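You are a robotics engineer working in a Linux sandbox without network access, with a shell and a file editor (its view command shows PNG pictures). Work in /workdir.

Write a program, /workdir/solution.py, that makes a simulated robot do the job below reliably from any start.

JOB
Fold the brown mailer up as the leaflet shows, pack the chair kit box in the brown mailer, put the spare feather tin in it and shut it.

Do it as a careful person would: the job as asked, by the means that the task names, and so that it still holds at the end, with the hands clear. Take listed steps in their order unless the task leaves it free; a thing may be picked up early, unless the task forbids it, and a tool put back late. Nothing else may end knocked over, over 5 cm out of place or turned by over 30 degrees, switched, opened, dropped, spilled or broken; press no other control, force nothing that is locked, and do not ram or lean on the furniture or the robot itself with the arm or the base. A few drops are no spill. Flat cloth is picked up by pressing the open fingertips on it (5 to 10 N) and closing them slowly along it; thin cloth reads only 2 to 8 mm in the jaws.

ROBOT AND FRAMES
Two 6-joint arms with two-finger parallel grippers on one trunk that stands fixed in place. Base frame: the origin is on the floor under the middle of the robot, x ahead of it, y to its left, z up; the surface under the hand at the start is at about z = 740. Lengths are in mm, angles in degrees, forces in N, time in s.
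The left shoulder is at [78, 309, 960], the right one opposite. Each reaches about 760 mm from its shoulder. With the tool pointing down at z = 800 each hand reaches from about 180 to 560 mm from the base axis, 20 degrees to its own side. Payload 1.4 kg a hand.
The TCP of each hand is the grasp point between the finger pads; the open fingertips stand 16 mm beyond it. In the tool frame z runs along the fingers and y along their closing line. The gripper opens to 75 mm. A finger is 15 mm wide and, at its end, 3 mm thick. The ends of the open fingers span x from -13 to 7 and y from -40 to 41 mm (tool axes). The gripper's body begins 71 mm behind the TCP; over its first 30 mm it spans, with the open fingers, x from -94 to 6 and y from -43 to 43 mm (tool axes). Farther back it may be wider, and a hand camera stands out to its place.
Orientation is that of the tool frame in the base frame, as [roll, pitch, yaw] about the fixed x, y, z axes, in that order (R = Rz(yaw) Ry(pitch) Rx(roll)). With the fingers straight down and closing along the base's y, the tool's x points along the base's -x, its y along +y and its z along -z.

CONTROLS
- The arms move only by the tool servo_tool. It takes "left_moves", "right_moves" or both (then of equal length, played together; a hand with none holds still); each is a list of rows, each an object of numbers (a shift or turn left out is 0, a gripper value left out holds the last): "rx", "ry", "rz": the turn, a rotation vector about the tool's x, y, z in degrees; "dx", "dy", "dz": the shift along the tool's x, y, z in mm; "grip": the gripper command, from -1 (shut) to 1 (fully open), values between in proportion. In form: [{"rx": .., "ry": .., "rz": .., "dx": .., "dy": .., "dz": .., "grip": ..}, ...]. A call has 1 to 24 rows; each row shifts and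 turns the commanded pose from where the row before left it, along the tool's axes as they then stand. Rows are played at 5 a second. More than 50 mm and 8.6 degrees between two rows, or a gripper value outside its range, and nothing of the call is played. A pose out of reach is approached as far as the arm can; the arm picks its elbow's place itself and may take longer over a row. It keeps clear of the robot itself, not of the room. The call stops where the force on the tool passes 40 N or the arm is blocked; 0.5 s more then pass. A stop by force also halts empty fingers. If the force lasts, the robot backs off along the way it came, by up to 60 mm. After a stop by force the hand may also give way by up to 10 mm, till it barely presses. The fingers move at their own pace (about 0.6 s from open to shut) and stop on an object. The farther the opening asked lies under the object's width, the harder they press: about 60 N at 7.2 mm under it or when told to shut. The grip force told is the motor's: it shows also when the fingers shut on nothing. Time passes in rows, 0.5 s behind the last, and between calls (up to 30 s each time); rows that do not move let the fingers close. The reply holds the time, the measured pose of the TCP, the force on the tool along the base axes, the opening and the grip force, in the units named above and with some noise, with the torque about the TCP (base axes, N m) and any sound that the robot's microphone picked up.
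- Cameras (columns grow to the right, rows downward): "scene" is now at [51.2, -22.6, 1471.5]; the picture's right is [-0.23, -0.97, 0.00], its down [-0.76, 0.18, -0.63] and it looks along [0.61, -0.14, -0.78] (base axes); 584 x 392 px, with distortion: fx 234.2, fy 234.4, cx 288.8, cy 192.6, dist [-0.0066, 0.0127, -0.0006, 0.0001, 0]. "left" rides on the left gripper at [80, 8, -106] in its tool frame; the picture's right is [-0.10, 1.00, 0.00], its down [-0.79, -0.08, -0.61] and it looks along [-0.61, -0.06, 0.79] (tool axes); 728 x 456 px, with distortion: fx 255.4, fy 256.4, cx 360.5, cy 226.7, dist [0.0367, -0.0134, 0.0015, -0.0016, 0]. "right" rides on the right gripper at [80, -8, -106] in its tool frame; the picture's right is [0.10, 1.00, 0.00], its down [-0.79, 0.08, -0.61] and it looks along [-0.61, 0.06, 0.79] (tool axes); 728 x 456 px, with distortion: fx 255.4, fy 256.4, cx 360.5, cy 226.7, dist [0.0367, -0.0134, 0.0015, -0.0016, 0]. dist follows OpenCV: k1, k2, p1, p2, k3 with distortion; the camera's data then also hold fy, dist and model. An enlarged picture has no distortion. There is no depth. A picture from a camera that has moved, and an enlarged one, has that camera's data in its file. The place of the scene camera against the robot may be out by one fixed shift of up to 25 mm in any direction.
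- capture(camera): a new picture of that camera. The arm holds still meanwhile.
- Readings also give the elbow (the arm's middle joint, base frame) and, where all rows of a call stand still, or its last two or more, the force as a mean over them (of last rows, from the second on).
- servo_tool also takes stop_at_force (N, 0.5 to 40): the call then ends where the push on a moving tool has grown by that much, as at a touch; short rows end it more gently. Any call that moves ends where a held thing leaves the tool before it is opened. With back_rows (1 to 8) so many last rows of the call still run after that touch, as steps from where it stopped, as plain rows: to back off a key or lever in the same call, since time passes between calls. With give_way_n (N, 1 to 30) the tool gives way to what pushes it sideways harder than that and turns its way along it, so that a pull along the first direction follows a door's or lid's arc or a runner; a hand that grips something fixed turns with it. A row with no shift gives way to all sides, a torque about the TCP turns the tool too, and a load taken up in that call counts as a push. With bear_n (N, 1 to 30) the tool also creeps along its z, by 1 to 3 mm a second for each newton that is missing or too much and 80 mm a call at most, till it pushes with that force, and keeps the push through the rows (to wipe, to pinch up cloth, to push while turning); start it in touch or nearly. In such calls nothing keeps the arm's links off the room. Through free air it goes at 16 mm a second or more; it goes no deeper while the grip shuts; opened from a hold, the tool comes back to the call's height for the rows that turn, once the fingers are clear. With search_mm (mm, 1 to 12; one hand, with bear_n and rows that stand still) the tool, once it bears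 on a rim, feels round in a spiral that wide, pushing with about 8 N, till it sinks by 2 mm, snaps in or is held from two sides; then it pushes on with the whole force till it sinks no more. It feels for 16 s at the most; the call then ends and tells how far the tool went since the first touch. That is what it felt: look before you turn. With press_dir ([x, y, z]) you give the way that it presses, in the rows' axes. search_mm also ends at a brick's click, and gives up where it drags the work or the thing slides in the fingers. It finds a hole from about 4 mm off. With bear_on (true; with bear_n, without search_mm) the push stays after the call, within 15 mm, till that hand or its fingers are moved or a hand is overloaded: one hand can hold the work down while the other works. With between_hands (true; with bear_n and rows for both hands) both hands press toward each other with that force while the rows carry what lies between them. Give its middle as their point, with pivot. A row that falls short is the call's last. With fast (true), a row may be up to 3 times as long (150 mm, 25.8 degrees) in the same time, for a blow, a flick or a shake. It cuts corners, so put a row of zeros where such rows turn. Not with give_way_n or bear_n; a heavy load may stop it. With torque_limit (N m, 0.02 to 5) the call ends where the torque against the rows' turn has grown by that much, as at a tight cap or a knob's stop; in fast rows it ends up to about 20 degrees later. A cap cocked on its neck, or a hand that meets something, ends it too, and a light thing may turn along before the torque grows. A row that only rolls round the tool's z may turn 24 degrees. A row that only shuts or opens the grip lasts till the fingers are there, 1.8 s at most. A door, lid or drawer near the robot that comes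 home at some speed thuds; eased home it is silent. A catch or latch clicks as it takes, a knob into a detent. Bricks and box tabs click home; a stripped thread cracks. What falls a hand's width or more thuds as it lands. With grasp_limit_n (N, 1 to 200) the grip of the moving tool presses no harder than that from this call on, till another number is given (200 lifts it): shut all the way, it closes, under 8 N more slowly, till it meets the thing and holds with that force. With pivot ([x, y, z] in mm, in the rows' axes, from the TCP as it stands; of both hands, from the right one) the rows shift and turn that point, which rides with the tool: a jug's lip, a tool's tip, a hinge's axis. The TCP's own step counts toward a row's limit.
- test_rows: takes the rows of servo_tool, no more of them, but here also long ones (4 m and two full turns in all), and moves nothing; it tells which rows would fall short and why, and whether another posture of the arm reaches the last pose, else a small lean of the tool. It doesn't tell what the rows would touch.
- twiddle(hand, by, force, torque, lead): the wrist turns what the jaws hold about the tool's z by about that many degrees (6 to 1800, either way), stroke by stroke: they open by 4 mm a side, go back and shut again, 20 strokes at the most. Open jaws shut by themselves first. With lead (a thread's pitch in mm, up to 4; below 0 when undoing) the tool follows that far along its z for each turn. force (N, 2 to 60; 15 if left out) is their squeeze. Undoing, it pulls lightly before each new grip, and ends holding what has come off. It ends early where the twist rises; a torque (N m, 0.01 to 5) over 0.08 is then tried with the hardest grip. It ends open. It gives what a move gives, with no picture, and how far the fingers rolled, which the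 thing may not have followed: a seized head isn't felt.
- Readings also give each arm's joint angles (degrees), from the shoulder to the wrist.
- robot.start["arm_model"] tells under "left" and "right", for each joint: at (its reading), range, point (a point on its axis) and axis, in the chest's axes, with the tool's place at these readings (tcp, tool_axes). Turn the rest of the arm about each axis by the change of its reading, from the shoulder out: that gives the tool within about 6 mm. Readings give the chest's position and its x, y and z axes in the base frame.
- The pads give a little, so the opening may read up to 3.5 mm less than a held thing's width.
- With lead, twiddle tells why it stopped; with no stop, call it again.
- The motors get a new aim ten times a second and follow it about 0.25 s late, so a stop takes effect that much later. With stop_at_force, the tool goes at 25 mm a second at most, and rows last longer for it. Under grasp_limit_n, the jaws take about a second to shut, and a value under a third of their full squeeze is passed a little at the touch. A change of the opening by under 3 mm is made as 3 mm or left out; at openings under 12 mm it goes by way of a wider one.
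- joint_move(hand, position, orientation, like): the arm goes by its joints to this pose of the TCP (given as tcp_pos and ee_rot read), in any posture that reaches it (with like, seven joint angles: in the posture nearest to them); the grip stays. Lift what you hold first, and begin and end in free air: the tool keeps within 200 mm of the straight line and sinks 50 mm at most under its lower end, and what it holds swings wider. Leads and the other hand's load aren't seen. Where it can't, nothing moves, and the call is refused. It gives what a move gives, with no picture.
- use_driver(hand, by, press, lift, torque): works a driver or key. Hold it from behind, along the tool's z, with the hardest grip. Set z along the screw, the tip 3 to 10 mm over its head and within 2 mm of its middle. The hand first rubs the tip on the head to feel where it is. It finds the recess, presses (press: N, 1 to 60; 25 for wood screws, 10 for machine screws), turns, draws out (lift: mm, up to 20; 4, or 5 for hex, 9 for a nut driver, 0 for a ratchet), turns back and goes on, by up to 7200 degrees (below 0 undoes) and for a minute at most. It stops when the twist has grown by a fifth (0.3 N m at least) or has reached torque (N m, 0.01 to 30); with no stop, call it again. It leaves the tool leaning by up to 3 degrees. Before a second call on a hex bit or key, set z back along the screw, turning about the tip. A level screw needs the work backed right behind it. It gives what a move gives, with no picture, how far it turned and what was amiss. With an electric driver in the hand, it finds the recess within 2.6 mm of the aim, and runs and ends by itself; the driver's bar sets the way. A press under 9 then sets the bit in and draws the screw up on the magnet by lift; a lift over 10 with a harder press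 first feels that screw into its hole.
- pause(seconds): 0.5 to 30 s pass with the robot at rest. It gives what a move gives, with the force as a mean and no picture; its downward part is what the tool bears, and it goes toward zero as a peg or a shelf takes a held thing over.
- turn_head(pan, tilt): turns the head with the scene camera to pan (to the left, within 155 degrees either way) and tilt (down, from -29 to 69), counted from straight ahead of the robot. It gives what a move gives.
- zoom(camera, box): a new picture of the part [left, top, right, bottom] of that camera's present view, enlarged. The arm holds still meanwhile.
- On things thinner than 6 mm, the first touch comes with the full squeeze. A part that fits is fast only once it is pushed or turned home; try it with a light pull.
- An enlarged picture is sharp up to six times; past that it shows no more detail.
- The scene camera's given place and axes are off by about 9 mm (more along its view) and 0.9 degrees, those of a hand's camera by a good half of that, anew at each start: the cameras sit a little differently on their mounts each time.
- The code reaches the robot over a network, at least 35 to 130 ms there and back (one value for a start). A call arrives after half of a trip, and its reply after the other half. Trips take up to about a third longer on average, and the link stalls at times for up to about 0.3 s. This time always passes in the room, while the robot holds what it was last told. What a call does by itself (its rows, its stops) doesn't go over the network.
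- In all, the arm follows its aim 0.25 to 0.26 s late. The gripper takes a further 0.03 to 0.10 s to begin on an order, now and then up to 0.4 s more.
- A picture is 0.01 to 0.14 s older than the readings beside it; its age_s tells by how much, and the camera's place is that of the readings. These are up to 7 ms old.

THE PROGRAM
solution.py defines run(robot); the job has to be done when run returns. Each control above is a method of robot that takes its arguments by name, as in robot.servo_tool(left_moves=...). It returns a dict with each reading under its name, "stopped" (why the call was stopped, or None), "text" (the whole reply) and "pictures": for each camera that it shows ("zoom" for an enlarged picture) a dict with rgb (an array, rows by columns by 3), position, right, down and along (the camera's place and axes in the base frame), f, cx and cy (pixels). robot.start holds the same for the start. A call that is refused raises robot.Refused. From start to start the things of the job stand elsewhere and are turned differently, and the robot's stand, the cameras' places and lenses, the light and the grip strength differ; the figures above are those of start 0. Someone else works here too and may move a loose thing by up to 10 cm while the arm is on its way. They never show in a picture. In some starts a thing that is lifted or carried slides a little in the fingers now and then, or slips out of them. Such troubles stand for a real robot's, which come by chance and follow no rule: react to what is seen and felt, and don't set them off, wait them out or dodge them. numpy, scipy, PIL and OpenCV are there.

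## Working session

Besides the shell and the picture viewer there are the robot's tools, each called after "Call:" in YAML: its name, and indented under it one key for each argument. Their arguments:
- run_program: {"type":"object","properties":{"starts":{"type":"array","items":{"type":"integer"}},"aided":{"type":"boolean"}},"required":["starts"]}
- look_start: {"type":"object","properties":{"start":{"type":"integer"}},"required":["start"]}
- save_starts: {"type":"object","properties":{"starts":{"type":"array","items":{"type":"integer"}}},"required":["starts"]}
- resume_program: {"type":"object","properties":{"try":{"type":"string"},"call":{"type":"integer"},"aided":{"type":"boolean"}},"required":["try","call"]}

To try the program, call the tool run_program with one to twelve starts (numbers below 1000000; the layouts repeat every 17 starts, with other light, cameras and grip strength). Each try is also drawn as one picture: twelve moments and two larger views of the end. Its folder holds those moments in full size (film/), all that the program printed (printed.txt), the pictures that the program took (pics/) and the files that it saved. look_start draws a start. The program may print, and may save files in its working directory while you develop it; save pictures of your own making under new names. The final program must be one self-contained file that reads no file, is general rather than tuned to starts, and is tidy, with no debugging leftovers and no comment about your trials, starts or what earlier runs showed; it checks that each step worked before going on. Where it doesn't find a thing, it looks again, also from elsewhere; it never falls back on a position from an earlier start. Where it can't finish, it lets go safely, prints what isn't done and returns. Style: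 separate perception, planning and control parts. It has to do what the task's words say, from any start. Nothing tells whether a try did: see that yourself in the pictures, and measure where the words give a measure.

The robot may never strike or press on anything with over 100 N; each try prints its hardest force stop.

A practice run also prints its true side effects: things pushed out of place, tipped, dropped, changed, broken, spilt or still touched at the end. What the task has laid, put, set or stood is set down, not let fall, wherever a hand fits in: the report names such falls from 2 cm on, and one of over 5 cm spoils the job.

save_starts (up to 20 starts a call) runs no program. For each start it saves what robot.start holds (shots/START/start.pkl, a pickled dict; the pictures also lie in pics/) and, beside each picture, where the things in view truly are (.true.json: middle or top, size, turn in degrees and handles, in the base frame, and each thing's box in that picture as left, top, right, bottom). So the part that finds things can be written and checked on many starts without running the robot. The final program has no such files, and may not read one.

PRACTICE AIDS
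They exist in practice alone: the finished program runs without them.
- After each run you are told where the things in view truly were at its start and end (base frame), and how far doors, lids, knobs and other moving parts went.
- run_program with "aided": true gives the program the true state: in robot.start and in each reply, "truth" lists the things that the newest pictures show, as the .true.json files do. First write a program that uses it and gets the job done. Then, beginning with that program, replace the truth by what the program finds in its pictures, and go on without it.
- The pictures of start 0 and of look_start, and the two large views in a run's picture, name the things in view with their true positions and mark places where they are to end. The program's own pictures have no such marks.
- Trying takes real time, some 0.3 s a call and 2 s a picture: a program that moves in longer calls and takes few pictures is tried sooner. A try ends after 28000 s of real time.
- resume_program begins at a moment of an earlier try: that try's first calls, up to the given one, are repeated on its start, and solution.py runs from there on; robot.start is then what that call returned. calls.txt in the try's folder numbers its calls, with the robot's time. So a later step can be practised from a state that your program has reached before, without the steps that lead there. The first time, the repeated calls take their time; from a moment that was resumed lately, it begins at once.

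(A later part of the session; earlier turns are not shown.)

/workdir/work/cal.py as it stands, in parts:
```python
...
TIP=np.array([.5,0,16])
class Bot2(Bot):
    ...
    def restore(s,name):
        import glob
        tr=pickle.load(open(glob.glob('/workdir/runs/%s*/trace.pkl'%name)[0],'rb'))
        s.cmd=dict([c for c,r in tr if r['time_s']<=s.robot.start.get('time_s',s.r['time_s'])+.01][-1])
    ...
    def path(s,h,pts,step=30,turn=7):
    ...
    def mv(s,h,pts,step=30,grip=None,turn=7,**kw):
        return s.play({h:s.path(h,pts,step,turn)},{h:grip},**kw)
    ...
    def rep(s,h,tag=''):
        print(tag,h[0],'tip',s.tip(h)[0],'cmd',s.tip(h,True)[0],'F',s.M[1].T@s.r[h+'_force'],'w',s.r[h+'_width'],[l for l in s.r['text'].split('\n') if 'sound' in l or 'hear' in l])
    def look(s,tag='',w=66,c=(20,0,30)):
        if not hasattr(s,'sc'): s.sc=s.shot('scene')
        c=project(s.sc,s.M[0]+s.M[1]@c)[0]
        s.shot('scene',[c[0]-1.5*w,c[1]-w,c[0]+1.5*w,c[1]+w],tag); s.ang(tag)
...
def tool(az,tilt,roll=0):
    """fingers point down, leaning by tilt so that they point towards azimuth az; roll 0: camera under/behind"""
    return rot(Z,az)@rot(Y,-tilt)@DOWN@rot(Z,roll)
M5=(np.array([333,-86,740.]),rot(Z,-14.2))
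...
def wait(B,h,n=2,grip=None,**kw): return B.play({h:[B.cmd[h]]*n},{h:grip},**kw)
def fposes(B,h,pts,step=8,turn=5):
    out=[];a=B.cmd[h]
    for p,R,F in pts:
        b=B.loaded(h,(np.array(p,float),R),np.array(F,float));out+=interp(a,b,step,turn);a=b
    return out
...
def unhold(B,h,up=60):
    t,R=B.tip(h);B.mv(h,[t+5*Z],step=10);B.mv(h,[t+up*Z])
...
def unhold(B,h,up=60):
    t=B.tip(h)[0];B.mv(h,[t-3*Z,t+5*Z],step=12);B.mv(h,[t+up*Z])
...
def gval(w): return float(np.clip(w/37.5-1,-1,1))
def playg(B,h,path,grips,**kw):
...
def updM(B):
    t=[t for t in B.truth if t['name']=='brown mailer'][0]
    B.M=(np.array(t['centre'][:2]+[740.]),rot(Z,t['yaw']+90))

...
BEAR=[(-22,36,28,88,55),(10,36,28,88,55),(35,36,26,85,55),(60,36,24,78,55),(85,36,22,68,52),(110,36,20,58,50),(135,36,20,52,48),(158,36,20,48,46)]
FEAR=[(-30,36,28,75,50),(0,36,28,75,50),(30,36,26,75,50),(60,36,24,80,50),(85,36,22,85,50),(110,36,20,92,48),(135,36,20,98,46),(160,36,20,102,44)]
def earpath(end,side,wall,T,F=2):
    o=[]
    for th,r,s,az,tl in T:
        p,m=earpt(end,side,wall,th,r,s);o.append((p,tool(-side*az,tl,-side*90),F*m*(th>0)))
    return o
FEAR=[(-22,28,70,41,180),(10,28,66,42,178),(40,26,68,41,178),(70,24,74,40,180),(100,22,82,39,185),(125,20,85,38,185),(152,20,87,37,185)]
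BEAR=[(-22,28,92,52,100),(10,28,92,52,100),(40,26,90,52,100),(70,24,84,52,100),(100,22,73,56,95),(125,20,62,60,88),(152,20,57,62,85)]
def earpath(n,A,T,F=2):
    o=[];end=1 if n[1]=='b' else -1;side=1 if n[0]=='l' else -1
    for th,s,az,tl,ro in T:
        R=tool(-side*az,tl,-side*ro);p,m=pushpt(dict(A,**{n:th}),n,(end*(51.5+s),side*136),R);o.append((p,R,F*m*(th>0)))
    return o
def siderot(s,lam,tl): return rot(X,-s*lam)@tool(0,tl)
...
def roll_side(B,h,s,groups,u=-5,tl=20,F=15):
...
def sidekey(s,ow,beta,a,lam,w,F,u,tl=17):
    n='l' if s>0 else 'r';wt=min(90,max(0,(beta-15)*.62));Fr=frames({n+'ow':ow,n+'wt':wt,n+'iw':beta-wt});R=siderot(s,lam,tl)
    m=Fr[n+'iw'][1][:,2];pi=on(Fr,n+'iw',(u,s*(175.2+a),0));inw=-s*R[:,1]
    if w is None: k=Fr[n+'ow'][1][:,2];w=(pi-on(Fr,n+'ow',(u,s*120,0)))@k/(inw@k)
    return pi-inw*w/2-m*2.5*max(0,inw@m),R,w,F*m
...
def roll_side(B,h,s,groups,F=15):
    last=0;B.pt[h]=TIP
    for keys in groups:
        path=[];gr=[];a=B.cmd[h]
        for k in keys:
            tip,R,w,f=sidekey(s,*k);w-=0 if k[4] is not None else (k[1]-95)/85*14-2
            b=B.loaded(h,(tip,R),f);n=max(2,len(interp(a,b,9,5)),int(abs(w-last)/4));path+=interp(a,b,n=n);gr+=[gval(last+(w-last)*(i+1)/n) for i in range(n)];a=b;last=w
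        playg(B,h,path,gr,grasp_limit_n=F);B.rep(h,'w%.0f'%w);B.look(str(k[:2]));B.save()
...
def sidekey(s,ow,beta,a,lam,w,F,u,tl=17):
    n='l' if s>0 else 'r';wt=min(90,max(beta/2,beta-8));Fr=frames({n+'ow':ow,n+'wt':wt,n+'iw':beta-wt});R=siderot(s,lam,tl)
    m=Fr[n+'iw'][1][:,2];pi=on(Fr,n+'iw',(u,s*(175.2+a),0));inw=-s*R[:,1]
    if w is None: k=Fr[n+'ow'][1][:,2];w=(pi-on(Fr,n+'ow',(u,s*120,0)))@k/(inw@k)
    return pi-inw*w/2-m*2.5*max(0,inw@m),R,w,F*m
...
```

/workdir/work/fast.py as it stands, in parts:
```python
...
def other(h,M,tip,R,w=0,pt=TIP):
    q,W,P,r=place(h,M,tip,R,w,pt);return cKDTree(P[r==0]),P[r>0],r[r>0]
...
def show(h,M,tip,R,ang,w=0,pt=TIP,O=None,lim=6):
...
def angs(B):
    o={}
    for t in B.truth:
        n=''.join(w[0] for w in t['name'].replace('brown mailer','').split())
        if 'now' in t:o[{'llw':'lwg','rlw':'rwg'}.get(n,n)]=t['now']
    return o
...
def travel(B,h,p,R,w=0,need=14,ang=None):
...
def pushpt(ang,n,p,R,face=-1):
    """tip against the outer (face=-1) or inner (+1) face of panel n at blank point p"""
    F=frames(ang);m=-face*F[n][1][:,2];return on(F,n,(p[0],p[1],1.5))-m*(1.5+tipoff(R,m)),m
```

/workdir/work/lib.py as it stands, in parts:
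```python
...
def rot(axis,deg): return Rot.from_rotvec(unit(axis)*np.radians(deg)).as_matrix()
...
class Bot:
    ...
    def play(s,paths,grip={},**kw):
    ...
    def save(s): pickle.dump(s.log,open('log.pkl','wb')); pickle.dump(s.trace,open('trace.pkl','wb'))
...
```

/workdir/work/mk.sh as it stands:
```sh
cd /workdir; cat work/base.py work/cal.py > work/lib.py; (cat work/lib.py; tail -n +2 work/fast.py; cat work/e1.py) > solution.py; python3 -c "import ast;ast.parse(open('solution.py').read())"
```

Call:
resume_program:
  try: "067_start5"
  call: 176
  aided: true

```text
start 5: the program crashed; ended at 335 s after 46 calls; force stops 0; side effects: mailer front is still touched; mailer right inner is still touched; picture: runs/068_start5/film.png
truly, at the start (base frame, mm): brown mailer middle [333.0, -86.0, 741.0], turned -104.0 degrees; chair kit box middle [415.0, 236.0, 751.0], turned 153.0 degrees; brown mailer inside top [337.0, -87.0, 743.0], turned -104.0 degrees; spare feather tin middle [224.0, 109.0, 749.0], turned 68.0 degrees; brown mailer front wall middle [252.0, -66.0, 741.0], turned to 0.0 degrees (shut 90.0, open 0.0); brown mailer back wall middle [415.0, -107.0, 741.0], turned to -0.0 degrees (shut 90.0, open 0.0); brown mailer left inner wall middle [384.0, 114.0, 741.0], turned to -0.0 degrees (shut 90.0, open 0.0); brown mailer right outer wall middle [300.0, -218.0, 741.0], turned to -0.0 degrees (shut 90.0, open 0.0); brown mailer right front ear middle [223.0, -185.0, 741.0], turned to -0.0 degrees (shut 90.0, open 0.0); brown mailer right back ear middle [383.0, -225.0, 741.0], turned to 0.0 degrees (shut 90.0, open 0.0); brown mailer left wall top middle [375.0, 81.0, 741.0], turned to -0.0 degrees (shut 90.0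, open 0.0); brown mailer right wall top middle [291.0, -253.0, 741.0], turned to -0.0 degrees (shut 90.0, open 0.0); brown mailer left outer wall middle [366.0, 46.0, 741.0], turned to -0.0 degrees (shut 90.0, open 0.0); brown mailer left front ear middle [283.0, 53.0, 741.0], turned to -0.0 degrees (shut 90.0, open 0.0); brown mailer left back ear middle [443.0, 13.0, 741.0], turned to 0.0 degrees (shut 90.0, open 0.0); brown mailer lid middle [495.0, -127.0, 741.0], turned to -0.0 degrees (shut 90.0, open 0.0)
truly, at the end (base frame, mm): brown mailer middle [339.0, -141.0, 742.0], turned -88.0 degrees; chair kit box middle [415.0, 236.0, 751.0], turned 153.0 degrees; brown mailer inside top [343.0, -141.0, 743.0], turned -88.0 degrees; spare feather tin middle [224.0, 109.0, 749.0], turned 68.0 degrees; brown mailer front wall middle [288.0, -143.0, 775.0], turned to 89.7 degrees (shut 90.0, open 0.0); brown mailer right inner wall middle [344.0, -250.0, 813.0], turned to 60.0 degrees (shut 90.0, open 0.0); brown mailer right front ear middle [315.0, -242.0, 773.0], turned to 88.5 degrees (shut 90.0, open 0.0); brown mailer right wall top middle [345.0, -280.0, 799.0], turned to 45.2 degrees (shut 90.0, open 0.0); brown mailer left front ear middle [282.0, -21.0, 773.0], turned to -1.1 degrees (shut 90.0, open 0.0); brown mailer right outer wall middle [345.0, -263.0, 769.0], turned to 55.3 degrees (shut 90.0, open 0.0); brown mailer right back ear middle [379.0, -241.0, 777.0], turned to 86.3 degrees (shut 90.0, open 0.0); brown mailer right lid wing middle [412.0, -250.0, 856.0], turned to 31.4 degrees (shut 90.0, open 0.0); brown mailer left outer wall middle [333.0, -5.0, 742.0], turned to 0.6 degrees (shut 90.0, open 0.0); brown mailer back wall middle [397.0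, -138.0, 774.0], turned to 78.3 degrees (shut 90.0, open 0.0); brown mailer left back ear middle [393.0, -16.0, 771.0], turned to -3.9 degrees (shut 90.0, open 0.0); brown mailer left wall top middle [332.0, 31.0, 742.0], turned to 1.0 degrees (shut 90.0, open 0.0)
truly, parts that move: brown mailer front wall turns from 90 (shut) to 0 (open) degrees: 0 at the start, 0 to 90.9 on the way, 89.7 at the end; brown mailer back wall turns from 90 (shut) to 0 (open) degrees: -0 at the start, -0 to 92.7 on the way, 78.3 at the end; brown mailer left inner wall turns from 90 (shut) to 0 (open) degrees: -0 at the start, -0 to 0.5 on the way, 0.5 at the end; brown mailer right outer wall turns from 90 (shut) to 0 (open) degrees: -0 at the start, -0 to 90.4 on the way, 55.3 at the end; brown mailer right front ear turns from 90 (shut) to 0 (open) degrees: -0 at the start, -1.2 to 151.3 on the way, 88.5 at the end; brown mailer right back ear turns from 90 (shut) to 0 (open) degrees: 0 at the start, -3.9 to 148.3 on the way, 86.3 at the end; brown mailer left wall top turns from 90 (shut) to 0 (open) degrees: -0 at the start, -0 to 1.3 on the way, 1 at the end; brown mailer right wall top turns from 90 (shut) to 0 (open) degrees: -0 at the start, -0 to 82.4 on the way, 45.2 at the end
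0.9] w 0.0 []
ear M[333.0, -147.0, 741.0] -91.0 t0 rbe=80 fw=90 rfe=88 lfe=-1 rlwg=13 bw=87 lbe=-4 l=4
 r tip [ 34.6 -71.3  24.1] cmd [ 37.3 -73.1  23.4] F [-1.3 -2.2  0.6] w 0.0 []
ear M[333.0, -147.0, 741.0] -91.0 t0 rbe=148 fw=90 rfe=88 lfe=-1 bw=72 rlwg=13 l=4 lbe=-4
back M[333.0, -147.0, 741.0] -91.0 t0 fw=90 lfe=-1 rbe=86 rlwg=13 rfe=88 bw=72 lbe=-4 lwt=1
start M[333.0, -147.0, 741.0] -91.0 t0 fw=90 rbe=86 rlwg=13 lfe=-1 bw=72 l=4 rfe=88 lbe=-4 lwt=1
reset M[332.0, -148.0, 742.0] -91.0 t1 rbe=86 fw=91 rlwg=13 lfe=-1 rfe=88 bw=93 l=4 lbe=-4 llwg=1
back M[332.0, -148.0, 741.0] -91.0 t0 fw=90 rlwg=13 lfe=-1 rbe=86 bw=85 lbe=-4 l=4 rfe=88 lwt=1
tipped M[331.0, -143.0, 749.0] -91.0 t4 fw=87 rlwg=13 lfe=-1 rbe=86 low=2 bw=83 lbe=-4 rfe=88 l=4 lwt=1
in r tip [  -7.3 -221.6    8.1] cmd [  -8. -221.    9.] F [ 2.3 -6.4 -5.1] w 0.0 []
 l tip [-54.3  47.1  32.9] cmd [-60.5  62.6   8. ] F [-0.4  1.4  9.3] w 2.2 []
down M[332.0, -143.0, 741.0] -91.0 t0 riw=3 fw=91 rwt=4 lfe=-1 row=6 low=1 bw=83 lbe=-4 rfe=88 l=4 lwt=1 rbe=86
w0 r tip [  -7.  -141.6   96.5] cmd [  -6.1 -140.    99.6] F [ 2.8 -3.8 -3.9] w 0.0 []
(66, 10) M[332.0, -143.0, 741.0] -91.0 t0 riw=6 rwt=7 fw=91 lfe=-1 rlwg=13 row=63 rfe=88 rbe=86 low=1 bw=83 lbe=-4 l=4
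w30 r tip [ -6.1 -92.9  77.8] cmd [-11.4 -92.7  73.6] F [ 3.5 -6.5 -1.3] w 29.9 []
(90, 40) M[332.0, -143.0, 741.0] -91.0 t0 rwt=28 riw=11 fw=91 row=90 rfe=90 rbe=90 rlwg=13 lfe=-1 low=1 bw=83 lbe=-4 l=4
w46 r tip [ -6.  -92.7  54.4] cmd [ -11.4 -100.2   45. ] F [ 0.6 -2.3  3.8] w 47.2 []
(90, 100) M[332.0, -143.0, 741.0] -91.0 t0 rwt=82 row=87 riw=15 rfe=89 fw=91 rbe=90 lfe=-1 rlwg=13 low=1 bw=80 lbe=-4 l=3
w24 r tip [  3.8 -90.5  42.8] cmd [ -5.  -90.3  35.8] F [-4.  -5.3  3.8] w 25.2 []
(89, 145) M[337.0, -140.0, 741.0] -87.0 t0 rwt=78 row=89 riw=80 rfe=89 rbe=89 fw=90 lfe=-1 rlwg=30 low=1 bw=80 lbe=-4 lwt=1
w-2 r tip [ 13.1 -89.2  39.8] cmd [ -5.  -99.9  22.9] F [-9.5 -3.3 16.8] w 15.8 []
(90, 180) M[343.0, -137.0, 741.0] -85.0 t0 rwt=75 riw=96 row=89 rfe=89 rbe=89 fw=90 lfe=-1 rlwg=62 low=1 bw=80 lbe=-4 lwt=1
 r tip [ 13.5 -89.7  39.9] cmd [ -5.  -99.9  22.9] F [-9.7 -3.7 17. ] w 14.0 []
shut M[343.0, -137.0, 741.0] -85.0 t0 rwt=71 riw=104 row=90 rfe=89 rbe=90 fw=89 lfe=-1 rlwg=63 low=1 bw=79 lbe=-4 lwt=1
open M[343.0, -137.0, 741.0] -85.0 t0 rfe=89 row=89 riw=104 rwt=67 fw=89 rbe=89 lfe=-1 rlwg=50 low=1 bw=79 lbe=-4 lwt=1
  >> stopped in row 3 (right hand): the held thing left the tool; the commanded pose is now the measured one
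STOP
```

```bash
cd /workdir; cat > work/t.py <<'EOF'
from fast import *; import lib; lib.pushpt=pushpt; lib.frames=frames; lib.on=on
M=(np.array([365,-143,740.]),rot(Z,-1))
A=dict(fw=90,bw=83,rfe=88,rbe=88,rwg=13,l=4)
O=other('left',M,np.array([-54,45,32.]),tool(-90,20))
K=[[(6,4,46,58,0,1.5,-8,12),(22,8,46,62,0,1.5,-8,10),(45,10,42,66,0,1.5,-8,10),(66,10,32,66,0,1.5,-10,15)],
 [(88,12,22,64,10,3,-12,22),(90,40,20,54,30,4,-14,28)],[(90,70,19,44,44,4,-15,30),(90,100,19,34,46,4,-15,30)],[(89,122,26,22,None,2,-15,31),(89,145,34,10,None,0,-14,32)],[(89,165,38,0,None,0,-12,33),(90,180,38,-4,None,0,-12,33)]]
for g in K:
  for k in g:
    tip,R,w,f=sidekey(-1,*k);wt=min(90,max(k[1]/2,k[1]-8))
    print(k,tip,'%.0f'%w,show('right',M,tip,R,dict(A,row=k[0],rwt=wt,riw=k[1]-wt),w,O=O,lim=12))
EOF
cd work; python3 t.py; cat ../runs/068*/calls.txt | tail -32 | tr '\n' ';'
```

```text
(6, 4, 46, 58, 0, 1.5, -8, 12) [  -8.  -220.7   13.5] 0 r28 b51 riw/f+ -1@3 riw/f- -1@9 table/f- 11@0 other 270
(22, 8, 46, 62, 0, 1.5, -8, 10) [  -8.  -211.6   48.4] 0 r18 b55 riw/f+ -1@12 riw/f- 2@-0 other 247
(45, 10, 42, 66, 0, 1.5, -8, 10) [  -8.  -180.8   85.1] 0 r15 b56 riw/f+ -0@-0 riw/f- 2@-0 other 204
(66, 10, 32, 66, 0, 1.5, -10, 15) [ -10.  -142.7   97.7] 0 r24 b46 riw/f+ -1@-0 riw/f- 0@-0 other 165
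(88, 12, 22, 64, 10, 3, -12, 22) [ -12.  -105.6   90.9] 10 r22 b34 rwt/f- 9@0 riw/f+ -1@0 riw/f- 1@0 other 88
(90, 40, 20, 54, 30, 4, -14, 28) [-14.  -96.8  76.5] 30 r29 b25 rfe/f- 4@0 row/f- -1@0 rwt/f- 2@0 riw/f+ -1@0 riw/f- 9@3 other 76
(90, 70, 19, 44, 44, 4, -15, 30) [-15.  -95.8  62.4] 44 r24 b22 rfe/f- 7@0 row/f- 5@0 riw/f+ -1@0 other 73
(90, 100, 19, 34, 46, 4, -15, 30) [-15.  -96.6  51.9] 46 r23 b22 rfe/f- 12@0 row/f- 9@0 riw/f+ -1@0 other 69
(89, 122, 26, 22, None, 2, -15, 31) [-15.  -90.   48.4] 33 r22 b22 rfe/f- 2@-0 row/f- -1@-0 rwt/f- 8@30 riw/f+ -1@-0 other 55
(89, 145, 34, 10, None, 0, -14, 32) [-14.  -90.9  37.5] 29 r22 b22 fw/f+ 11@42 rfe/f- 2@0 row/f- -0@0 rwt/f- 5@30 riw/f+ -1@0 riw/f- 12@27 other 42
(89, 165, 38, 0, None, 0, -12, 33) [-12.  -95.5  30.6] 20 r23 b23 fw/f+ 7@48 fw/f- 9@48 rfe/f- 2@12 row/f- -1@27 rwt/f+ 11@27 rwt/f- -1@27 riw/f+ -1@-0 riw/f- 6@48 other 13
(90, 180, 38, -4, None, 0, -12, 33) [-12.  -99.9  28.9] 10 r24 b23 fw/f+ 6@55 fw/f- 7@55 rfe/f+ 5@0 rfe/f- 0@36 row/f+ 7@0 row/f- -1@27 rwt/f+ 3@48 rwt/f- -1@48 riw/f+ -0@0 riw/f- 4@48 other 4
191 295.4 s servo_tool;192 295.5 s zoom;193 296.6 s servo_tool;194 298.0 s servo_tool;195 298.8 s servo_tool;196 298.9 s zoom;197 301.3 s servo_tool;198 301.4 s zoom;199 305.0 s pause;200 307.7 s servo_tool;201 307.8 s zoom;202 310.0 s servo_tool;203 310.1 s zoom;204 312.0 s servo_tool;205 313.8 s servo_tool;206 316.4 s servo_tool;207 316.6 s zoom;208 320.6 s servo_tool;209 320.7 s zoom;210 323.3 s servo_tool;211 323.4 s zoom;212 325.8 s servo_tool;213 325.9 s zoom;214 327.8 s servo_tool;215 327.9 s zoom;216 329.8 s servo_tool;217 329.9 s zoom;218 331.5 s servo_tool;219 331.6 s zoom;220 333.3 s servo_tool;221 333.4 s zoom;222 335.1 s servo_tool;
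```

```bash
cd /workdir; cat >> work/cal.py <<'EOF'
SIDEK=[[(6,4,46,58,0,1.5,-8,12),(22,8,46,62,0,1.5,-8,10),(45,10,42,66,0,1.5,-8,10),(66,10,32,66,0,1.5,-10,15),
 (88,12,22,64,10,3,-12,22),(90,40,20,54,30,4,-14,28)],[(90,70,19,44,44,4,-15,30),(90,100,19,34,46,4,-15,30)],[(89,122,26,22,None,2,-15,31)],[(89,145,34,10,None,0,-14,32)],[(89,165,38,0,None,0,-12,33)],[(90,180,38,-4,None,0,-12,33)]]
EOF
cat > work/e1.py <<'EOF'
def run(robot):
    B=Bot2(robot,M5);B.restore('068');h='right';L='left';B.M=(np.array([332,-148,740.]),rot(Z,-1));B.look('held')
    t,R=B.tip(h,True);B.mv(h,[t+[0,-60,60]])
    Rl=tool(-90,20);p=np.array([-51.5,45,32.]);B.mv(L,[p],step=10);wait(B,L,3,gval(20));Rl=tool(-90,26);p=np.array([-51.5,62,32.]);B.mv(L,[(p,Rl)]);wait(B,L,4,-1,grasp_limit_n=40)
    B.mv(L,[p+[36,0,1]],step=10);B.look('moved');B.M=(B.M[0]+B.M[1]@[36,0,0],B.M[1])
    Q=rot(X,-3.5);c=np.array([0,230,0]);B.mv(L,[(c+Q@(p-c)+3*Z,Q@Rl)],step=6,turn=2);B.look('tipped');B.save()
    R=siderot(-1,58,12);travel(B,h,[-8,-262,24],R);B.mv(h,[[-8,-256,9],[-8,-221,9]],step=9);B.rep(h,'in')
    B.play({L:fposes(B,L,[(p,Rl,0*Z),(p-2*Z,Rl,-6*Z)],5)});B.rep(L);B.look('down');updM(B);B.save()
    roll_side(B,h,-1,SIDEK,15)
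    wait(B,h,5,-1,grasp_limit_n=25);B.rep(h);B.look('shut');B.save()
    wait(B,h,4,gval(40));B.look('open');B.save()
EOF
bash work/mk.sh
```

```text
(no output)
```

Call:
resume_program:
  try: "068_start5"
  call: 201
  aided: true

```text
start 5: the program crashed; ended at 309 s after 3 calls; force stops 0; side effects: mailer front is still touched; picture: runs/069_start5/film.png
truly, at the start (base frame, mm): brown mailer middle [333.0, -86.0, 741.0], turned -104.0 degrees; chair kit box middle [415.0, 236.0, 751.0], turned 153.0 degrees; brown mailer inside top [337.0, -87.0, 743.0], turned -104.0 degrees; spare feather tin middle [224.0, 109.0, 749.0], turned 68.0 degrees; brown mailer front wall middle [252.0, -66.0, 741.0], turned to 0.0 degrees (shut 90.0, open 0.0); brown mailer back wall middle [415.0, -107.0, 741.0], turned to -0.0 degrees (shut 90.0, open 0.0); brown mailer left inner wall middle [384.0, 114.0, 741.0], turned to -0.0 degrees (shut 90.0, open 0.0); brown mailer right outer wall middle [300.0, -218.0, 741.0], turned to -0.0 degrees (shut 90.0, open 0.0); brown mailer right front ear middle [223.0, -185.0, 741.0], turned to -0.0 degrees (shut 90.0, open 0.0); brown mailer right back ear middle [383.0, -225.0, 741.0], turned to 0.0 degrees (shut 90.0, open 0.0); brown mailer left wall top middle [375.0, 81.0, 741.0], turned to -0.0 degrees (shut 90.0, open 0.0); brown mailer right wall top middle [291.0, -253.0, 741.0], turned to -0.0 degrees (shut 90.0, open 0.0); brown mailer left outer wall middle [366.0, 46.0, 741.0], turned to -0.0 degrees (shut 90.0, open 0.0); brown mailer left front ear middle [283.0, 53.0, 741.0], turned to -0.0 degrees (shut 90.0, open 0.0); brown mailer left back ear middle [443.0, 13.0, 741.0], turned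 to 0.0 degrees (shut 90.0, open 0.0); brown mailer lid middle [495.0, -127.0, 741.0], turned to -0.0 degrees (shut 90.0, open 0.0)
truly, at the end (base frame, mm): brown mailer middle [332.0, -148.0, 741.0], turned -91.0 degrees; chair kit box middle [415.0, 236.0, 751.0], turned 153.0 degrees; brown mailer inside top [336.0, -148.0, 743.0], turned -91.0 degrees; spare feather tin middle [224.0, 109.0, 749.0], turned 68.0 degrees; brown mailer front wall middle [281.0, -147.0, 774.0], turned to 90.2 degrees (shut 90.0, open 0.0); brown mailer left front ear middle [283.0, -24.0, 773.0], turned to -1.1 degrees (shut 90.0, open 0.0); brown mailer right lid wing middle [382.0, -264.0, 856.0], turned to 13.1 degrees (shut 90.0, open 0.0); brown mailer left outer wall middle [335.0, -12.0, 742.0], turned to 0.1 degrees (shut 90.0, open 0.0); brown mailer back wall middle [386.0, -149.0, 774.0], turned to 85.2 degrees (shut 90.0, open 0.0); brown mailer left back ear middle [390.0, -26.0, 772.0], turned to -3.9 degrees (shut 90.0, open 0.0); brown mailer lid middle [390.0, -149.0, 856.0], turned to 3.7 degrees (shut 90.0, open 0.0); brown mailer right back ear middle [362.0, -250.0, 774.0], turned to 86.3 degrees (shut 90.0, open 0.0); brown mailer left wall top middle [336.0, 24.0, 742.0], turned to 1.0 degrees (shut 90.0, open 0.0); brown mailer left lid wing middle [392.0, -33.0, 856.0], turned to 0.8 degrees (shut 90.0, open 0.0); brown mailer right front ear middle [301.0, -247.0, 772.0], turned to 88.5 degrees (shut 90.0, open 0.0); brown mailer right wall top middle [329.0, -319.0, 742.0], turned to 0.0 degrees (shut 90.0, open 0.0)
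truly, parts that move: brown mailer front wall turns from 90 (shut) to 0 (open) degrees: 0 at the start, 0 to 90.9 on the way, 90.2 at the end; brown mailer back wall turns from 90 (shut) to 0 (open) degrees: -0 at the start, -0 to 92.7 on the way, 85.2 at the end; brown mailer left inner wall turns from 90 (shut) to 0 (open) degrees: -0 at the start, -0 to -0 on the way, -0 at the end; brown mailer right outer wall turns from 90 (shut) to 0 (open) degrees: -0 at the start, -0 to 0.1 on the way, 0.1 at the end; brown mailer right front ear turns from 90 (shut) to 0 (open) degrees: -0 at the start, -0 to 88.5 on the way, 88.5 at the end; brown mailer right back ear turns from 90 (shut) to 0 (open) degrees: 0 at the start, -3.9 to 148.3 on the way, 86.3 at the end; brown mailer left wall top turns from 90 (shut) to 0 (open) degrees: -0 at the start, -0 to 1.1 on the way, 1 at the end; brown mailer right wall top turns from 90 (shut) to 0 (open) degrees: -0 at the start, -0 to -0 on the way, 0 at the end
held M[332.0, -148.0, 741.0] -91.0 t0 fw=90 rlwg=13 lfe=-1 rbe=86 bw=85 lbe=-4 l=4 rfe=88 lwt=1
LIMIT right -5.714161703282343
  >> right hand out of reach, approached as far as the arm can: row 3 (row 3: joint 4 at its end (1 is at the shoulder); short by 20.0 mm and 0.0 degrees)
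short
```

```bash
cd /workdir; sed -i 's/    t,R=B.tip(h,True);B.mv(h,\[t+\[0,-60,60\]\])/    travel(B,h,[20,-290,70],siderot(-1,58,12))/' work/e1.py; bash work/mk.sh
```

```text
(no output)
```

Call:
resume_program:
  try: "068_start5"
  call: 201
  aided: true

```text
start 5: the program ran to its end; ended at 342 s after 32 calls; force stops 0; side effects: mailer front is still touched; mailer right inner is still touched; picture: runs/070_start5/film.png
truly, at the start (base frame, mm): brown mailer middle [333.0, -86.0, 741.0], turned -104.0 degrees; chair kit box middle [415.0, 236.0, 751.0], turned 153.0 degrees; brown mailer inside top [337.0, -87.0, 743.0], turned -104.0 degrees; spare feather tin middle [224.0, 109.0, 749.0], turned 68.0 degrees; brown mailer front wall middle [252.0, -66.0, 741.0], turned to 0.0 degrees (shut 90.0, open 0.0); brown mailer back wall middle [415.0, -107.0, 741.0], turned to -0.0 degrees (shut 90.0, open 0.0); brown mailer left inner wall middle [384.0, 114.0, 741.0], turned to -0.0 degrees (shut 90.0, open 0.0); brown mailer right outer wall middle [300.0, -218.0, 741.0], turned to -0.0 degrees (shut 90.0, open 0.0); brown mailer right front ear middle [223.0, -185.0, 741.0], turned to -0.0 degrees (shut 90.0, open 0.0); brown mailer right back ear middle [383.0, -225.0, 741.0], turned to 0.0 degrees (shut 90.0, open 0.0); brown mailer left wall top middle [375.0, 81.0, 741.0], turned to -0.0 degrees (shut 90.0, open 0.0); brown mailer right wall top middle [291.0, -253.0, 741.0], turned to -0.0 degrees (shut 90.0, open 0.0); brown mailer left outer wall middle [366.0, 46.0, 741.0], turned to -0.0 degrees (shut 90.0, open 0.0); brown mailer left front ear middle [283.0, 53.0, 741.0], turned to -0.0 degrees (shut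 90.0, open 0.0); brown mailer left back ear middle [443.0, 13.0, 741.0], turned to 0.0 degrees (shut 90.0, open 0.0); brown mailer lid middle [495.0, -127.0, 741.0], turned to -0.0 degrees (shut 90.0, open 0.0)
truly, at the end (base frame, mm): brown mailer middle [368.0, -150.0, 741.0], turned -90.0 degrees; brown mailer inside top [372.0, -150.0, 743.0], turned -90.0 degrees; spare feather tin middle [224.0, 109.0, 749.0], turned 68.0 degrees; brown mailer right front ear middle [340.0, -250.0, 772.0], turned to 89.4 degrees (shut 90.0, open 0.0); brown mailer right inner wall middle [368.0, -235.0, 781.0], turned to 92.0 degrees (shut 90.0, open 0.0); brown mailer right wall top middle [368.0, -252.0, 808.0], turned to 63.2 degrees (shut 90.0, open 0.0); brown mailer right outer wall middle [368.0, -254.0, 774.0], turned to 88.4 degrees (shut 90.0, open 0.0); brown mailer left front ear middle [317.0, -28.0, 773.0], turned to -1.1 degrees (shut 90.0, open 0.0); brown mailer right back ear middle [402.0, -250.0, 776.0], turned to 89.1 degrees (shut 90.0, open 0.0); brown mailer front wall middle [317.0, -150.0, 774.0], turned to 90.5 degrees (shut 90.0, open 0.0); brown mailer left outer wall middle [368.0, -14.0, 742.0], turned to 0.7 degrees (shut 90.0, open 0.0); brown mailer right lid wing middle [428.0, -265.0, 856.0], turned to 13.1 degrees (shut 90.0, open 0.0); brown mailer left wall top middle [368.0, 22.0, 742.0], turned to 0.7 degrees (shut 90.0, open 0.0); brown mailer left back ear middle [426.0, -28.0, 772.0], turned to -3.9 degrees (shut 90.0, open 0.0); brown mailer back wall middle [425.0, -150.0, 774.0], turned to 81.7 degrees (shut 90.0, open 0.0); brown mailer left lid wing middle [433.0, -34.0, 855.0], turned to 0.8 degrees (shut 90.0, open 0.0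)
truly, parts that move: brown mailer front wall turns from 90 (shut) to 0 (open) degrees: 0 at the start, 0 to 91.7 on the way, 90.5 at the end; brown mailer back wall turns from 90 (shut) to 0 (open) degrees: -0 at the start, -0 to 85.2 on the way, 81.7 at the end; brown mailer left inner wall turns from 90 (shut) to 0 (open) degrees: -0 at the start, -0 to 0.3 on the way, 0.3 at the end; brown mailer right outer wall turns from 90 (shut) to 0 (open) degrees: -0 at the start, -0 to 90.4 on the way, 88.4 at the end; brown mailer right front ear turns from 90 (shut) to 0 (open) degrees: -0 at the start, -0 to 91.7 on the way, 89.4 at the end; brown mailer right back ear turns from 90 (shut) to 0 (open) degrees: 0 at the start, 0 to 90.5 on the way, 89.1 at the end; brown mailer left wall top turns from 90 (shut) to 0 (open) degrees: -0 at the start, -0 to 1 on the way, 0.7 at the end; brown mailer right wall top turns from 90 (shut) to 0 (open) degrees: -0 at the start, -0 to 75.9 on the way, 63.2 at the end
held M[332.0, -148.0, 741.0] -91.0 t0 fw=90 rlwg=13 lfe=-1 rbe=86 bw=85 lbe=-4 l=4 rfe=88 lwt=1
moved M[365.0, -154.0, 743.0] -91.0 t2 lfe=-1 fw=88 lwt=1 lbe=-4 bw=81 llwg=1 l=4 rfe=88
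tipped M[366.0, -152.0, 751.0] -91.0 t6 lfe=-1 fw=85 low=3 lwt=1 lbe=-4 bw=81 llwg=1 l=4
in r tip [  -7.7 -223.     7.4] cmd [  -8. -221.    9.] F [ 0.5 -3.  -1.2] w 0.0 []
 l tip [-54.   62.5  29.4] cmd [-63.1  80.5   6.6] F [-1.3  3.4  6.9] w 2.2 []
down M[367.0, -151.0, 741.0] -91.0 t0 riw=4 lfe=-1 rwt=4 fw=91 low=1 row=7 lwt=1 lbe=-4 bw=81 rfe=88 rbe=86 llwg=1
w30 r tip [-12.2 -96.2  81.6] cmd [-22.4 -91.2  72.5] F [-0.3 -6.   4.1] w 29.9 []
(90, 40) M[367.0, -151.0, 741.0] -91.0 t0 rwt=26 riw=12 lfe=-1 rfe=92 row=90 fw=91 rbe=90 rlwg=13 low=1 lwt=1 lbe=-4 bw=81
w46 r tip [-12.  -92.1  55.8] cmd [-24.5 -99.4  43.1] F [ 1.6 -1.6  0.9] w 44.6 []
(90, 100) M[367.0, -151.0, 741.0] -91.0 t0 rwt=72 rfe=90 row=90 riw=25 lfe=-1 rbe=90 fw=91 low=1 rlwg=13 lwt=1 lbe=-4 bw=81
w31 r tip [-11.5 -91.1  49.5] cmd [-20.2 -93.5  43.6] F [-0.7 -1.9 -0.2] w 30.6 []
(89, 122) M[367.0, -151.0, 741.0] -91.0 t0 rwt=75 rfe=90 riw=57 row=90 lfe=-1 rbe=90 fw=91 low=1 rlwg=13 lwt=1 lbe=-4 bw=81
w23 r tip [ -9.4 -92.8  41.5] cmd [-14.  -90.9  37.5] F [-1.6 -2.4  5. ] w 22.7 []
(89, 145) M[367.0, -151.0, 741.0] -91.0 t0 rwt=76 rfe=90 riw=80 row=90 lfe=-1 rbe=90 fw=91 low=1 rlwg=13 lwt=1 lbe=-4 bw=81
w10 r tip [ -8.3 -96.   37.8] cmd [-12.  -95.5  30.6] F [-6.6 -2.9  9.5] w 15.1 []
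(89, 165) M[367.0, -151.0, 741.0] -90.0 t0 rfe=90 riw=93 rwt=76 row=90 lfe=-1 rbe=90 fw=91 low=1 rlwg=13 lwt=1 lbe=-4 bw=82
w-2 r tip [ -7.4 -96.3  37.5] cmd [-12.  -99.9  28.9] F [-3.9 -3.6 11.2] w 15.8 []
(90, 180) M[368.0, -150.0, 741.0] -90.0 t0 rfe=91 riw=94 rwt=75 row=90 lfe=-1 rbe=90 fw=90 low=1 rlwg=13 lwt=1 lbe=-4 bw=82
 r tip [ -6.4 -99.2  37.6] cmd [-12.  -99.9  28.9] F [-4.7 -2.9  8.1] w 9.7 []
shut M[368.0, -150.0, 741.0] -90.0 t0 rfe=90 riw=111 row=90 rwt=69 lfe=-1 rbe=90 fw=90 low=1 rlwg=13 lwt=1 lbe=-4 bw=82
open M[368.0, -150.0, 741.0] -90.0 t0 rfe=89 riw=92 rwt=63 row=88 lfe=-1 rbe=89 fw=90 low=1 rlwg=13 lwt=1 lbe=-4 bw=82
```

```bash
cd /workdir; cat runs/065*/printed.txt | cut -c1-200; sed -n '/^def run(robot)/,$p' runs/065*/solution.py; tail -22 runs/065*/calls.txt | tr '\n' ';'; tail -24 runs/070*/calls.txt | tr '\n' ';'
```

```text
 r tip [ -8.4 -47.5  51.6] cmd [-27.3 -57.   38.3] F [ 3.5 -1.   5.1] w 0.0 []
150 M[340.0, -144.0, 741.0] -89.0 t0 lwt=1 liw=0 lbe=-10 l=8 rlwg=14 lfe=-1 bw=141 fw=75 llwg=1 rbe=-10 rfe=-1
 r tip [-11.1 -47.2  45.3] cmd [-27.6 -58.7  21. ] F [-0.8 -3.1 12.4] w 0.0 []
158 M[340.0, -144.0, 741.0] -89.0 t0 lwt=1 liw=0 lbe=-17 l=12 rlwg=10 bw=145 lfe=-1 fw=72 llwg=1 rbe=-17 rfe=-1
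 r tip [-12.1 -46.3  39.5] cmd [-26.3 -60.7   6.7] F [-1.  -6.1 19.9] w 0.0 []
166 M[340.0, -144.0, 741.0] -89.0 t0 lwt=1 liw=0 lbe=-24 l=13 rlwg=7 bw=148 llwg=1 lfe=-1 fw=62 rbe=-24 rfe=-1
 r tip [-13.7 -46.3  35.2] cmd [-27.1 -63.7  -5.1] F [-0.  -5.8 23.4] w 0.0 []
172 M[340.0, -144.0, 741.0] -89.0 t0 lwt=1 liw=0 lbe=-32 l=15 rlwg=7 bw=150 llwg=1 rbe=-32 fw=52 lfe=-1 rfe=-1
held M[340.0, -144.0, 741.0] -89.0 t0 lwt=1 liw=0 lbe=-58 l=7 rlwg=7 bw=157 rbe=-58 llwg=1 fw=46 lfe=-1 rfe=-1
back M[339.0, -145.0, 741.0] -89.0 t0 lwt=1 liw=0 lbe=-29 lfe=-1 rlwg=11 llwg=1 tf=1 l=2 rbe=-29 bw=91 fw=59
10s M[339.0, -145.0, 741.0] -89.0 t0 lwt=1 liw=0 lbe=-29 lfe=-1 rlwg=11 llwg=1 tf=1 l=2 rbe=-29 bw=91 fw=59
def run(robot):
    B=Bot2(robot,M5);B.restore('052');h='right';L='left';B.M=(np.array([340,-144,740.]),rot(Z,1))
    def key(a,r,F):
        R=tool(88,36,90);p,m=pushpt(dict(bw=a),'bw',(51.5+r,-55),R);return p,R,F*m
    for k in((150,78,4),(158,68,6),(166,62,8),(172,60,11)):
        B.play({h:fposes(B,h,[key(*k)],8)});B.rep(h);B.look(k[0]);B.save()
    wait(B,h,10);B.look('held')
    B.play({h:fposes(B,h,[key(160,66,0),key(140,85,0)]+[rod(*k[:-1],0) for k in ROD[7:3:-1]+[(72,)+ROD[3][1:]]],25)});t,R=B.tip(h);B.mv(h,[t-90*R[:,2]]);B.look('back');B.save()
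    robot.pause(seconds=10);B.look('10s')
138 191.4 s servo_tool;139 191.5 s zoom;140 194.4 s servo_tool;141 194.5 s zoom;142 196.9 s servo_tool;143 197.0 s zoom;144 197.9 s servo_tool;145 198.0 s capture;146 198.1 s zoom;147 199.3 s servo_tool;148 199.4 s zoom;149 200.5 s servo_tool;150 200.6 s zoom;151 201.6 s servo_tool;152 201.7 s zoom;153 204.3 s servo_tool;154 204.4 s zoom;155 208.5 s servo_tool;156 210.0 s servo_tool;157 210.1 s zoom;158 220.7 s pause;159 220.8 s zoom;210 317.5 s zoom;211 318.8 s servo_tool;212 318.9 s zoom;213 319.9 s servo_tool;214 321.7 s servo_tool;215 324.4 s servo_tool;216 324.4 s zoom;217 329.9 s servo_tool;218 331.1 s servo_tool;219 331.2 s zoom;220 333.0 s servo_tool;221 333.1 s zoom;222 334.4 s servo_tool;223 334.4 s zoom;224 335.7 s servo_tool;225 335.8 s zoom;226 337.0 s servo_tool;227 337.1 s zoom;228 338.3 s servo_tool;229 338.4 s zoom;230 340.1 s servo_tool;231 340.1 s zoom;232 342.2 s servo_tool;233 342.3 s zoom;
```

```bash
cd /workdir
cat > work/e1.py <<'EOF'
def run(robot):
    B=Bot2(robot,M5);B.restore('065');h='right';L='left';B.M=(np.array([339,-145,740.]),rot(Z,1));B.look('held')
    unhold(B,L,90);Rl=tool(-90,26);B.pt[L]=TIP;travel(B,L,[-66,62,85],Rl,70);B.mv(L,[[-66,62,30]],step=14);playg(B,L,B.path(L,[[-52,62,32]],3),[gval(w) for w in np.linspace(60,20,9)]);wait(B,L,5,-1,grasp_limit_n=40);B.rep(L,'clamp');B.look('clamped')
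    p=np.array([-51.5,62,32.]);B.mv(L,[p+[32,0,0]],step=8);B.look('moved');p=p+[32,0,0];W=B.M[0]+B.M[1]@p;Rl=B.M[1]@Rl;updM(B);p=B.M[1].T@(W-B.M[0]);Rl=B.M[1].T@Rl;print(p)
    B.play({L:fposes(B,L,[(p,Rl,0*Z),(p-2*Z,Rl,-6*Z)],5)});B.save()
    for n,T in(('rfe',FEAR),('rbe',BEAR)):
        A=angs(B);T=[(A[n]-22,)+T[0][1:]]+T[1:];P=earpath(n,A,T)
        q,R,F=P[0]
        travel(B,h,q-30*R[:,2],R);B.mv(h,[q]);B.look('start');B.save()
        B.play({h:fposes(B,h,P[1:],10)});B.rep(h);robot.pause(seconds=5);B.look('ear')
        P=earpath(n,A,T,[0]*9)
        B.play({h:fposes(B,h,P[-2:2:-1],15)});t,R=B.tip(h,True);B.mv(h,[t-70*R[:,2]]);B.look('back');B.save()
    A=angs(B);R=tool(110,40,130)
    P=[pushpt(dict(A,bw=a),'bw',(101.5,-88),R) for a in (A['bw']-18,A['bw'],88,98)]
    travel(B,h,P[0][0]-30*R[:,2],R);B.mv(h,[P[0][0]])
    B.play({h:fposes(B,h,[(q,R,2*m) for q,m in P[1:]],6)});B.look('reset')
    B.mv(h,[P[1][0],P[0][0],P[0][0]-50*R[:,2]],step=12);B.look('back');B.save()
    Q=rot(X,-3);c=np.array([0,230,0]);B.mv(L,[(c+Q@(p-c)+2*Z,Q@Rl)],step=5,turn=1);B.look('tipped');B.save()
    R=siderot(-1,58,12);travel(B,h,[-8,-262,24],R);B.mv(h,[[-8,-256,9],[-8,-221,9]],step=9);B.rep(h,'in')
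    B.play({L:fposes(B,L,[(p,Rl,0*Z),(p-2*Z,Rl,-6*Z)],4)});B.rep(L);B.look('down');updM(B);B.save()
    roll_side(B,h,-1,SIDEK,15)
    wait(B,h,5,-1,grasp_limit_n=25);B.rep(h);B.look('shut');B.save()
    wait(B,h,4,gval(40));B.look('open');B.save()
EOF
bash work/mk.sh
```

```text
(no output)
```

Call:
resume_program:
  try: "065_start5"
  call: 157
  aided: true

```text
start 5: the program crashed; ended at 229 s after 14 calls; force stops 0; side effects: mailer front is still touched; picture: runs/071_start5/film.png
truly, at the start (base frame, mm): brown mailer middle [333.0, -86.0, 741.0], turned -104.0 degrees; chair kit box middle [415.0, 236.0, 751.0], turned 153.0 degrees; brown mailer inside top [337.0, -87.0, 743.0], turned -104.0 degrees; spare feather tin middle [224.0, 109.0, 749.0], turned 68.0 degrees; brown mailer front wall middle [252.0, -66.0, 741.0], turned to 0.0 degrees (shut 90.0, open 0.0); brown mailer back wall middle [415.0, -107.0, 741.0], turned to -0.0 degrees (shut 90.0, open 0.0); brown mailer left inner wall middle [384.0, 114.0, 741.0], turned to -0.0 degrees (shut 90.0, open 0.0); brown mailer right outer wall middle [300.0, -218.0, 741.0], turned to -0.0 degrees (shut 90.0, open 0.0); brown mailer right front ear middle [223.0, -185.0, 741.0], turned to -0.0 degrees (shut 90.0, open 0.0); brown mailer right back ear middle [383.0, -225.0, 741.0], turned to 0.0 degrees (shut 90.0, open 0.0); brown mailer left wall top middle [375.0, 81.0, 741.0], turned to -0.0 degrees (shut 90.0, open 0.0); brown mailer right wall top middle [291.0, -253.0, 741.0], turned to -0.0 degrees (shut 90.0, open 0.0); brown mailer left outer wall middle [366.0, 46.0, 741.0], turned to -0.0 degrees (shut 90.0, open 0.0); brown mailer left front ear middle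 [283.0, 53.0, 741.0], turned to -0.0 degrees (shut 90.0, open 0.0); brown mailer left back ear middle [443.0, 13.0, 741.0], turned to 0.0 degrees (shut 90.0, open 0.0); brown mailer lid middle [495.0, -127.0, 741.0], turned to -0.0 degrees (shut 90.0, open 0.0)
truly, at the end (base frame, mm): brown mailer middle [368.0, -147.0, 742.0], turned -89.0 degrees; brown mailer inside top [372.0, -147.0, 743.0], turned -89.0 degrees; spare feather tin middle [224.0, 109.0, 749.0], turned 68.0 degrees; brown mailer left front ear middle [314.0, -25.0, 773.0], turned to -1.2 degrees (shut 90.0, open 0.0); brown mailer front wall middle [316.0, -147.0, 774.0], turned to 90.2 degrees (shut 90.0, open 0.0); brown mailer right lid wing middle [426.0, -261.0, 856.0], turned to 11.4 degrees (shut 90.0, open 0.0); brown mailer left outer wall middle [366.0, -11.0, 742.0], turned to 0.2 degrees (shut 90.0, open 0.0); brown mailer back wall middle [422.0, -146.0, 774.0], turned to 84.7 degrees (shut 90.0, open 0.0); brown mailer left wall top middle [366.0, 25.0, 742.0], turned to 1.0 degrees (shut 90.0, open 0.0); brown mailer left back ear middle [432.0, -26.0, 771.0], turned to -29.0 degrees (shut 90.0, open 0.0); brown mailer tuck flap middle [435.0, -146.0, 935.0], turned to 1.0 degrees (shut 90.0, open 0.0); brown mailer left lid wing middle [427.0, -30.0, 856.0], turned to 0.9 degrees (shut 90.0, open 0.0); brown mailer lid middle [429.0, -146.0, 856.0], turned to 0.8 degrees (shut 90.0, open 0.0); brown mailer left inner wall middle [365.0, 60.0, 743.0], turned to 0.5 degrees (shut 90.0, open 0.0); brown mailer right back ear middle [434.0, -266.0, 771.0], turned to -29.0 degrees (shut 90.0, open 0.0); brown mailer right front ear middle [317.0, -270.0, 773.0], turned to -1.3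 degrees (shut 90.0, open 0.0)
truly, parts that move: brown mailer front wall turns from 90 (shut) to 0 (open) degrees: 0 at the start, 0 to 90.2 on the way, 90.2 at the end; brown mailer back wall turns from 90 (shut) to 0 (open) degrees: -0 at the start, -0 to 157.2 on the way, 84.7 at the end; brown mailer left inner wall turns from 90 (shut) to 0 (open) degrees: -0 at the start, -0 to 0.5 on the way, 0.5 at the end; brown mailer right outer wall turns from 90 (shut) to 0 (open) degrees: -0 at the start, -0 to -0 on the way, 0 at the end; brown mailer right front ear turns from 90 (shut) to 0 (open) degrees: -0 at the start, -1.3 to -0 on the way, -1.3 at the end; brown mailer right back ear turns from 90 (shut) to 0 (open) degrees: 0 at the start, -57.6 to 0 on the way, -29 at the end; brown mailer left wall top turns from 90 (shut) to 0 (open) degrees: -0 at the start, -0 to 1.3 on the way, 1 at the end; brown mailer right wall top turns from 90 (shut) to 0 (open) degrees: -0 at the start, -0 to -0 on the way, -0 at the end
held M[339.0, -145.0, 741.0] -89.0 t0 lwt=1 liw=0 lbe=-29 lfe=-1 rlwg=11 llwg=1 tf=1 rbe=-29 l=2 bw=91 fw=59
clamp l tip [-50.2  57.8  37.3] cmd [-52.  62.  32.] F [-1.3  1.   0.4] w 2.5 []
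clamped M[341.0, -146.0, 742.0] -89.0 t0 lfe=-1 fw=89 rlwg=11 bw=86 lwt=1 lbe=-29 llwg=1 tf=1 l=1 liw=0 rbe=-29
moved M[368.0, -147.0, 742.0] -89.0 t0 lfe=-1 fw=90 rlwg=11 bw=85 lwt=1 lbe=-29 tf=1 llwg=1 l=1 liw=0 rbe=-29
[-48.5  64.5  32. ]
Traceback (most recent call last):
  File "solution.py", line 526, in run
    A=angs(B);T=[(A[n]-22,)+T[0][1:]]+T[1:];P=earpath(n,A,T)
                  ~^^^
KeyError: 'rfe'
```

```bash
cd /workdir; tail -3 runs/071*/calls.txt; python3 - <<'EOF'
s=open('work/e1.py').read()
a=s.index('    unhold');b=s.index("    for n,T in")
s=s[:a]+"    p=np.array([-50,63,33.]);Rl=tool(-90,26);B.pt[L]=TIP\n"+s[b:]
s=s.replace("restore('065')","restore('071')").replace("[339,-145,740.]","[368,-147,740.]").replace("A[n]-22","A.get(n,0)-22")
open('work/e1.py','w').write(s)
EOF
bash work/mk.sh
```

```text
169 226.2 s servo_tool
170 226.4 s zoom
171 228.6 s servo_tool
```

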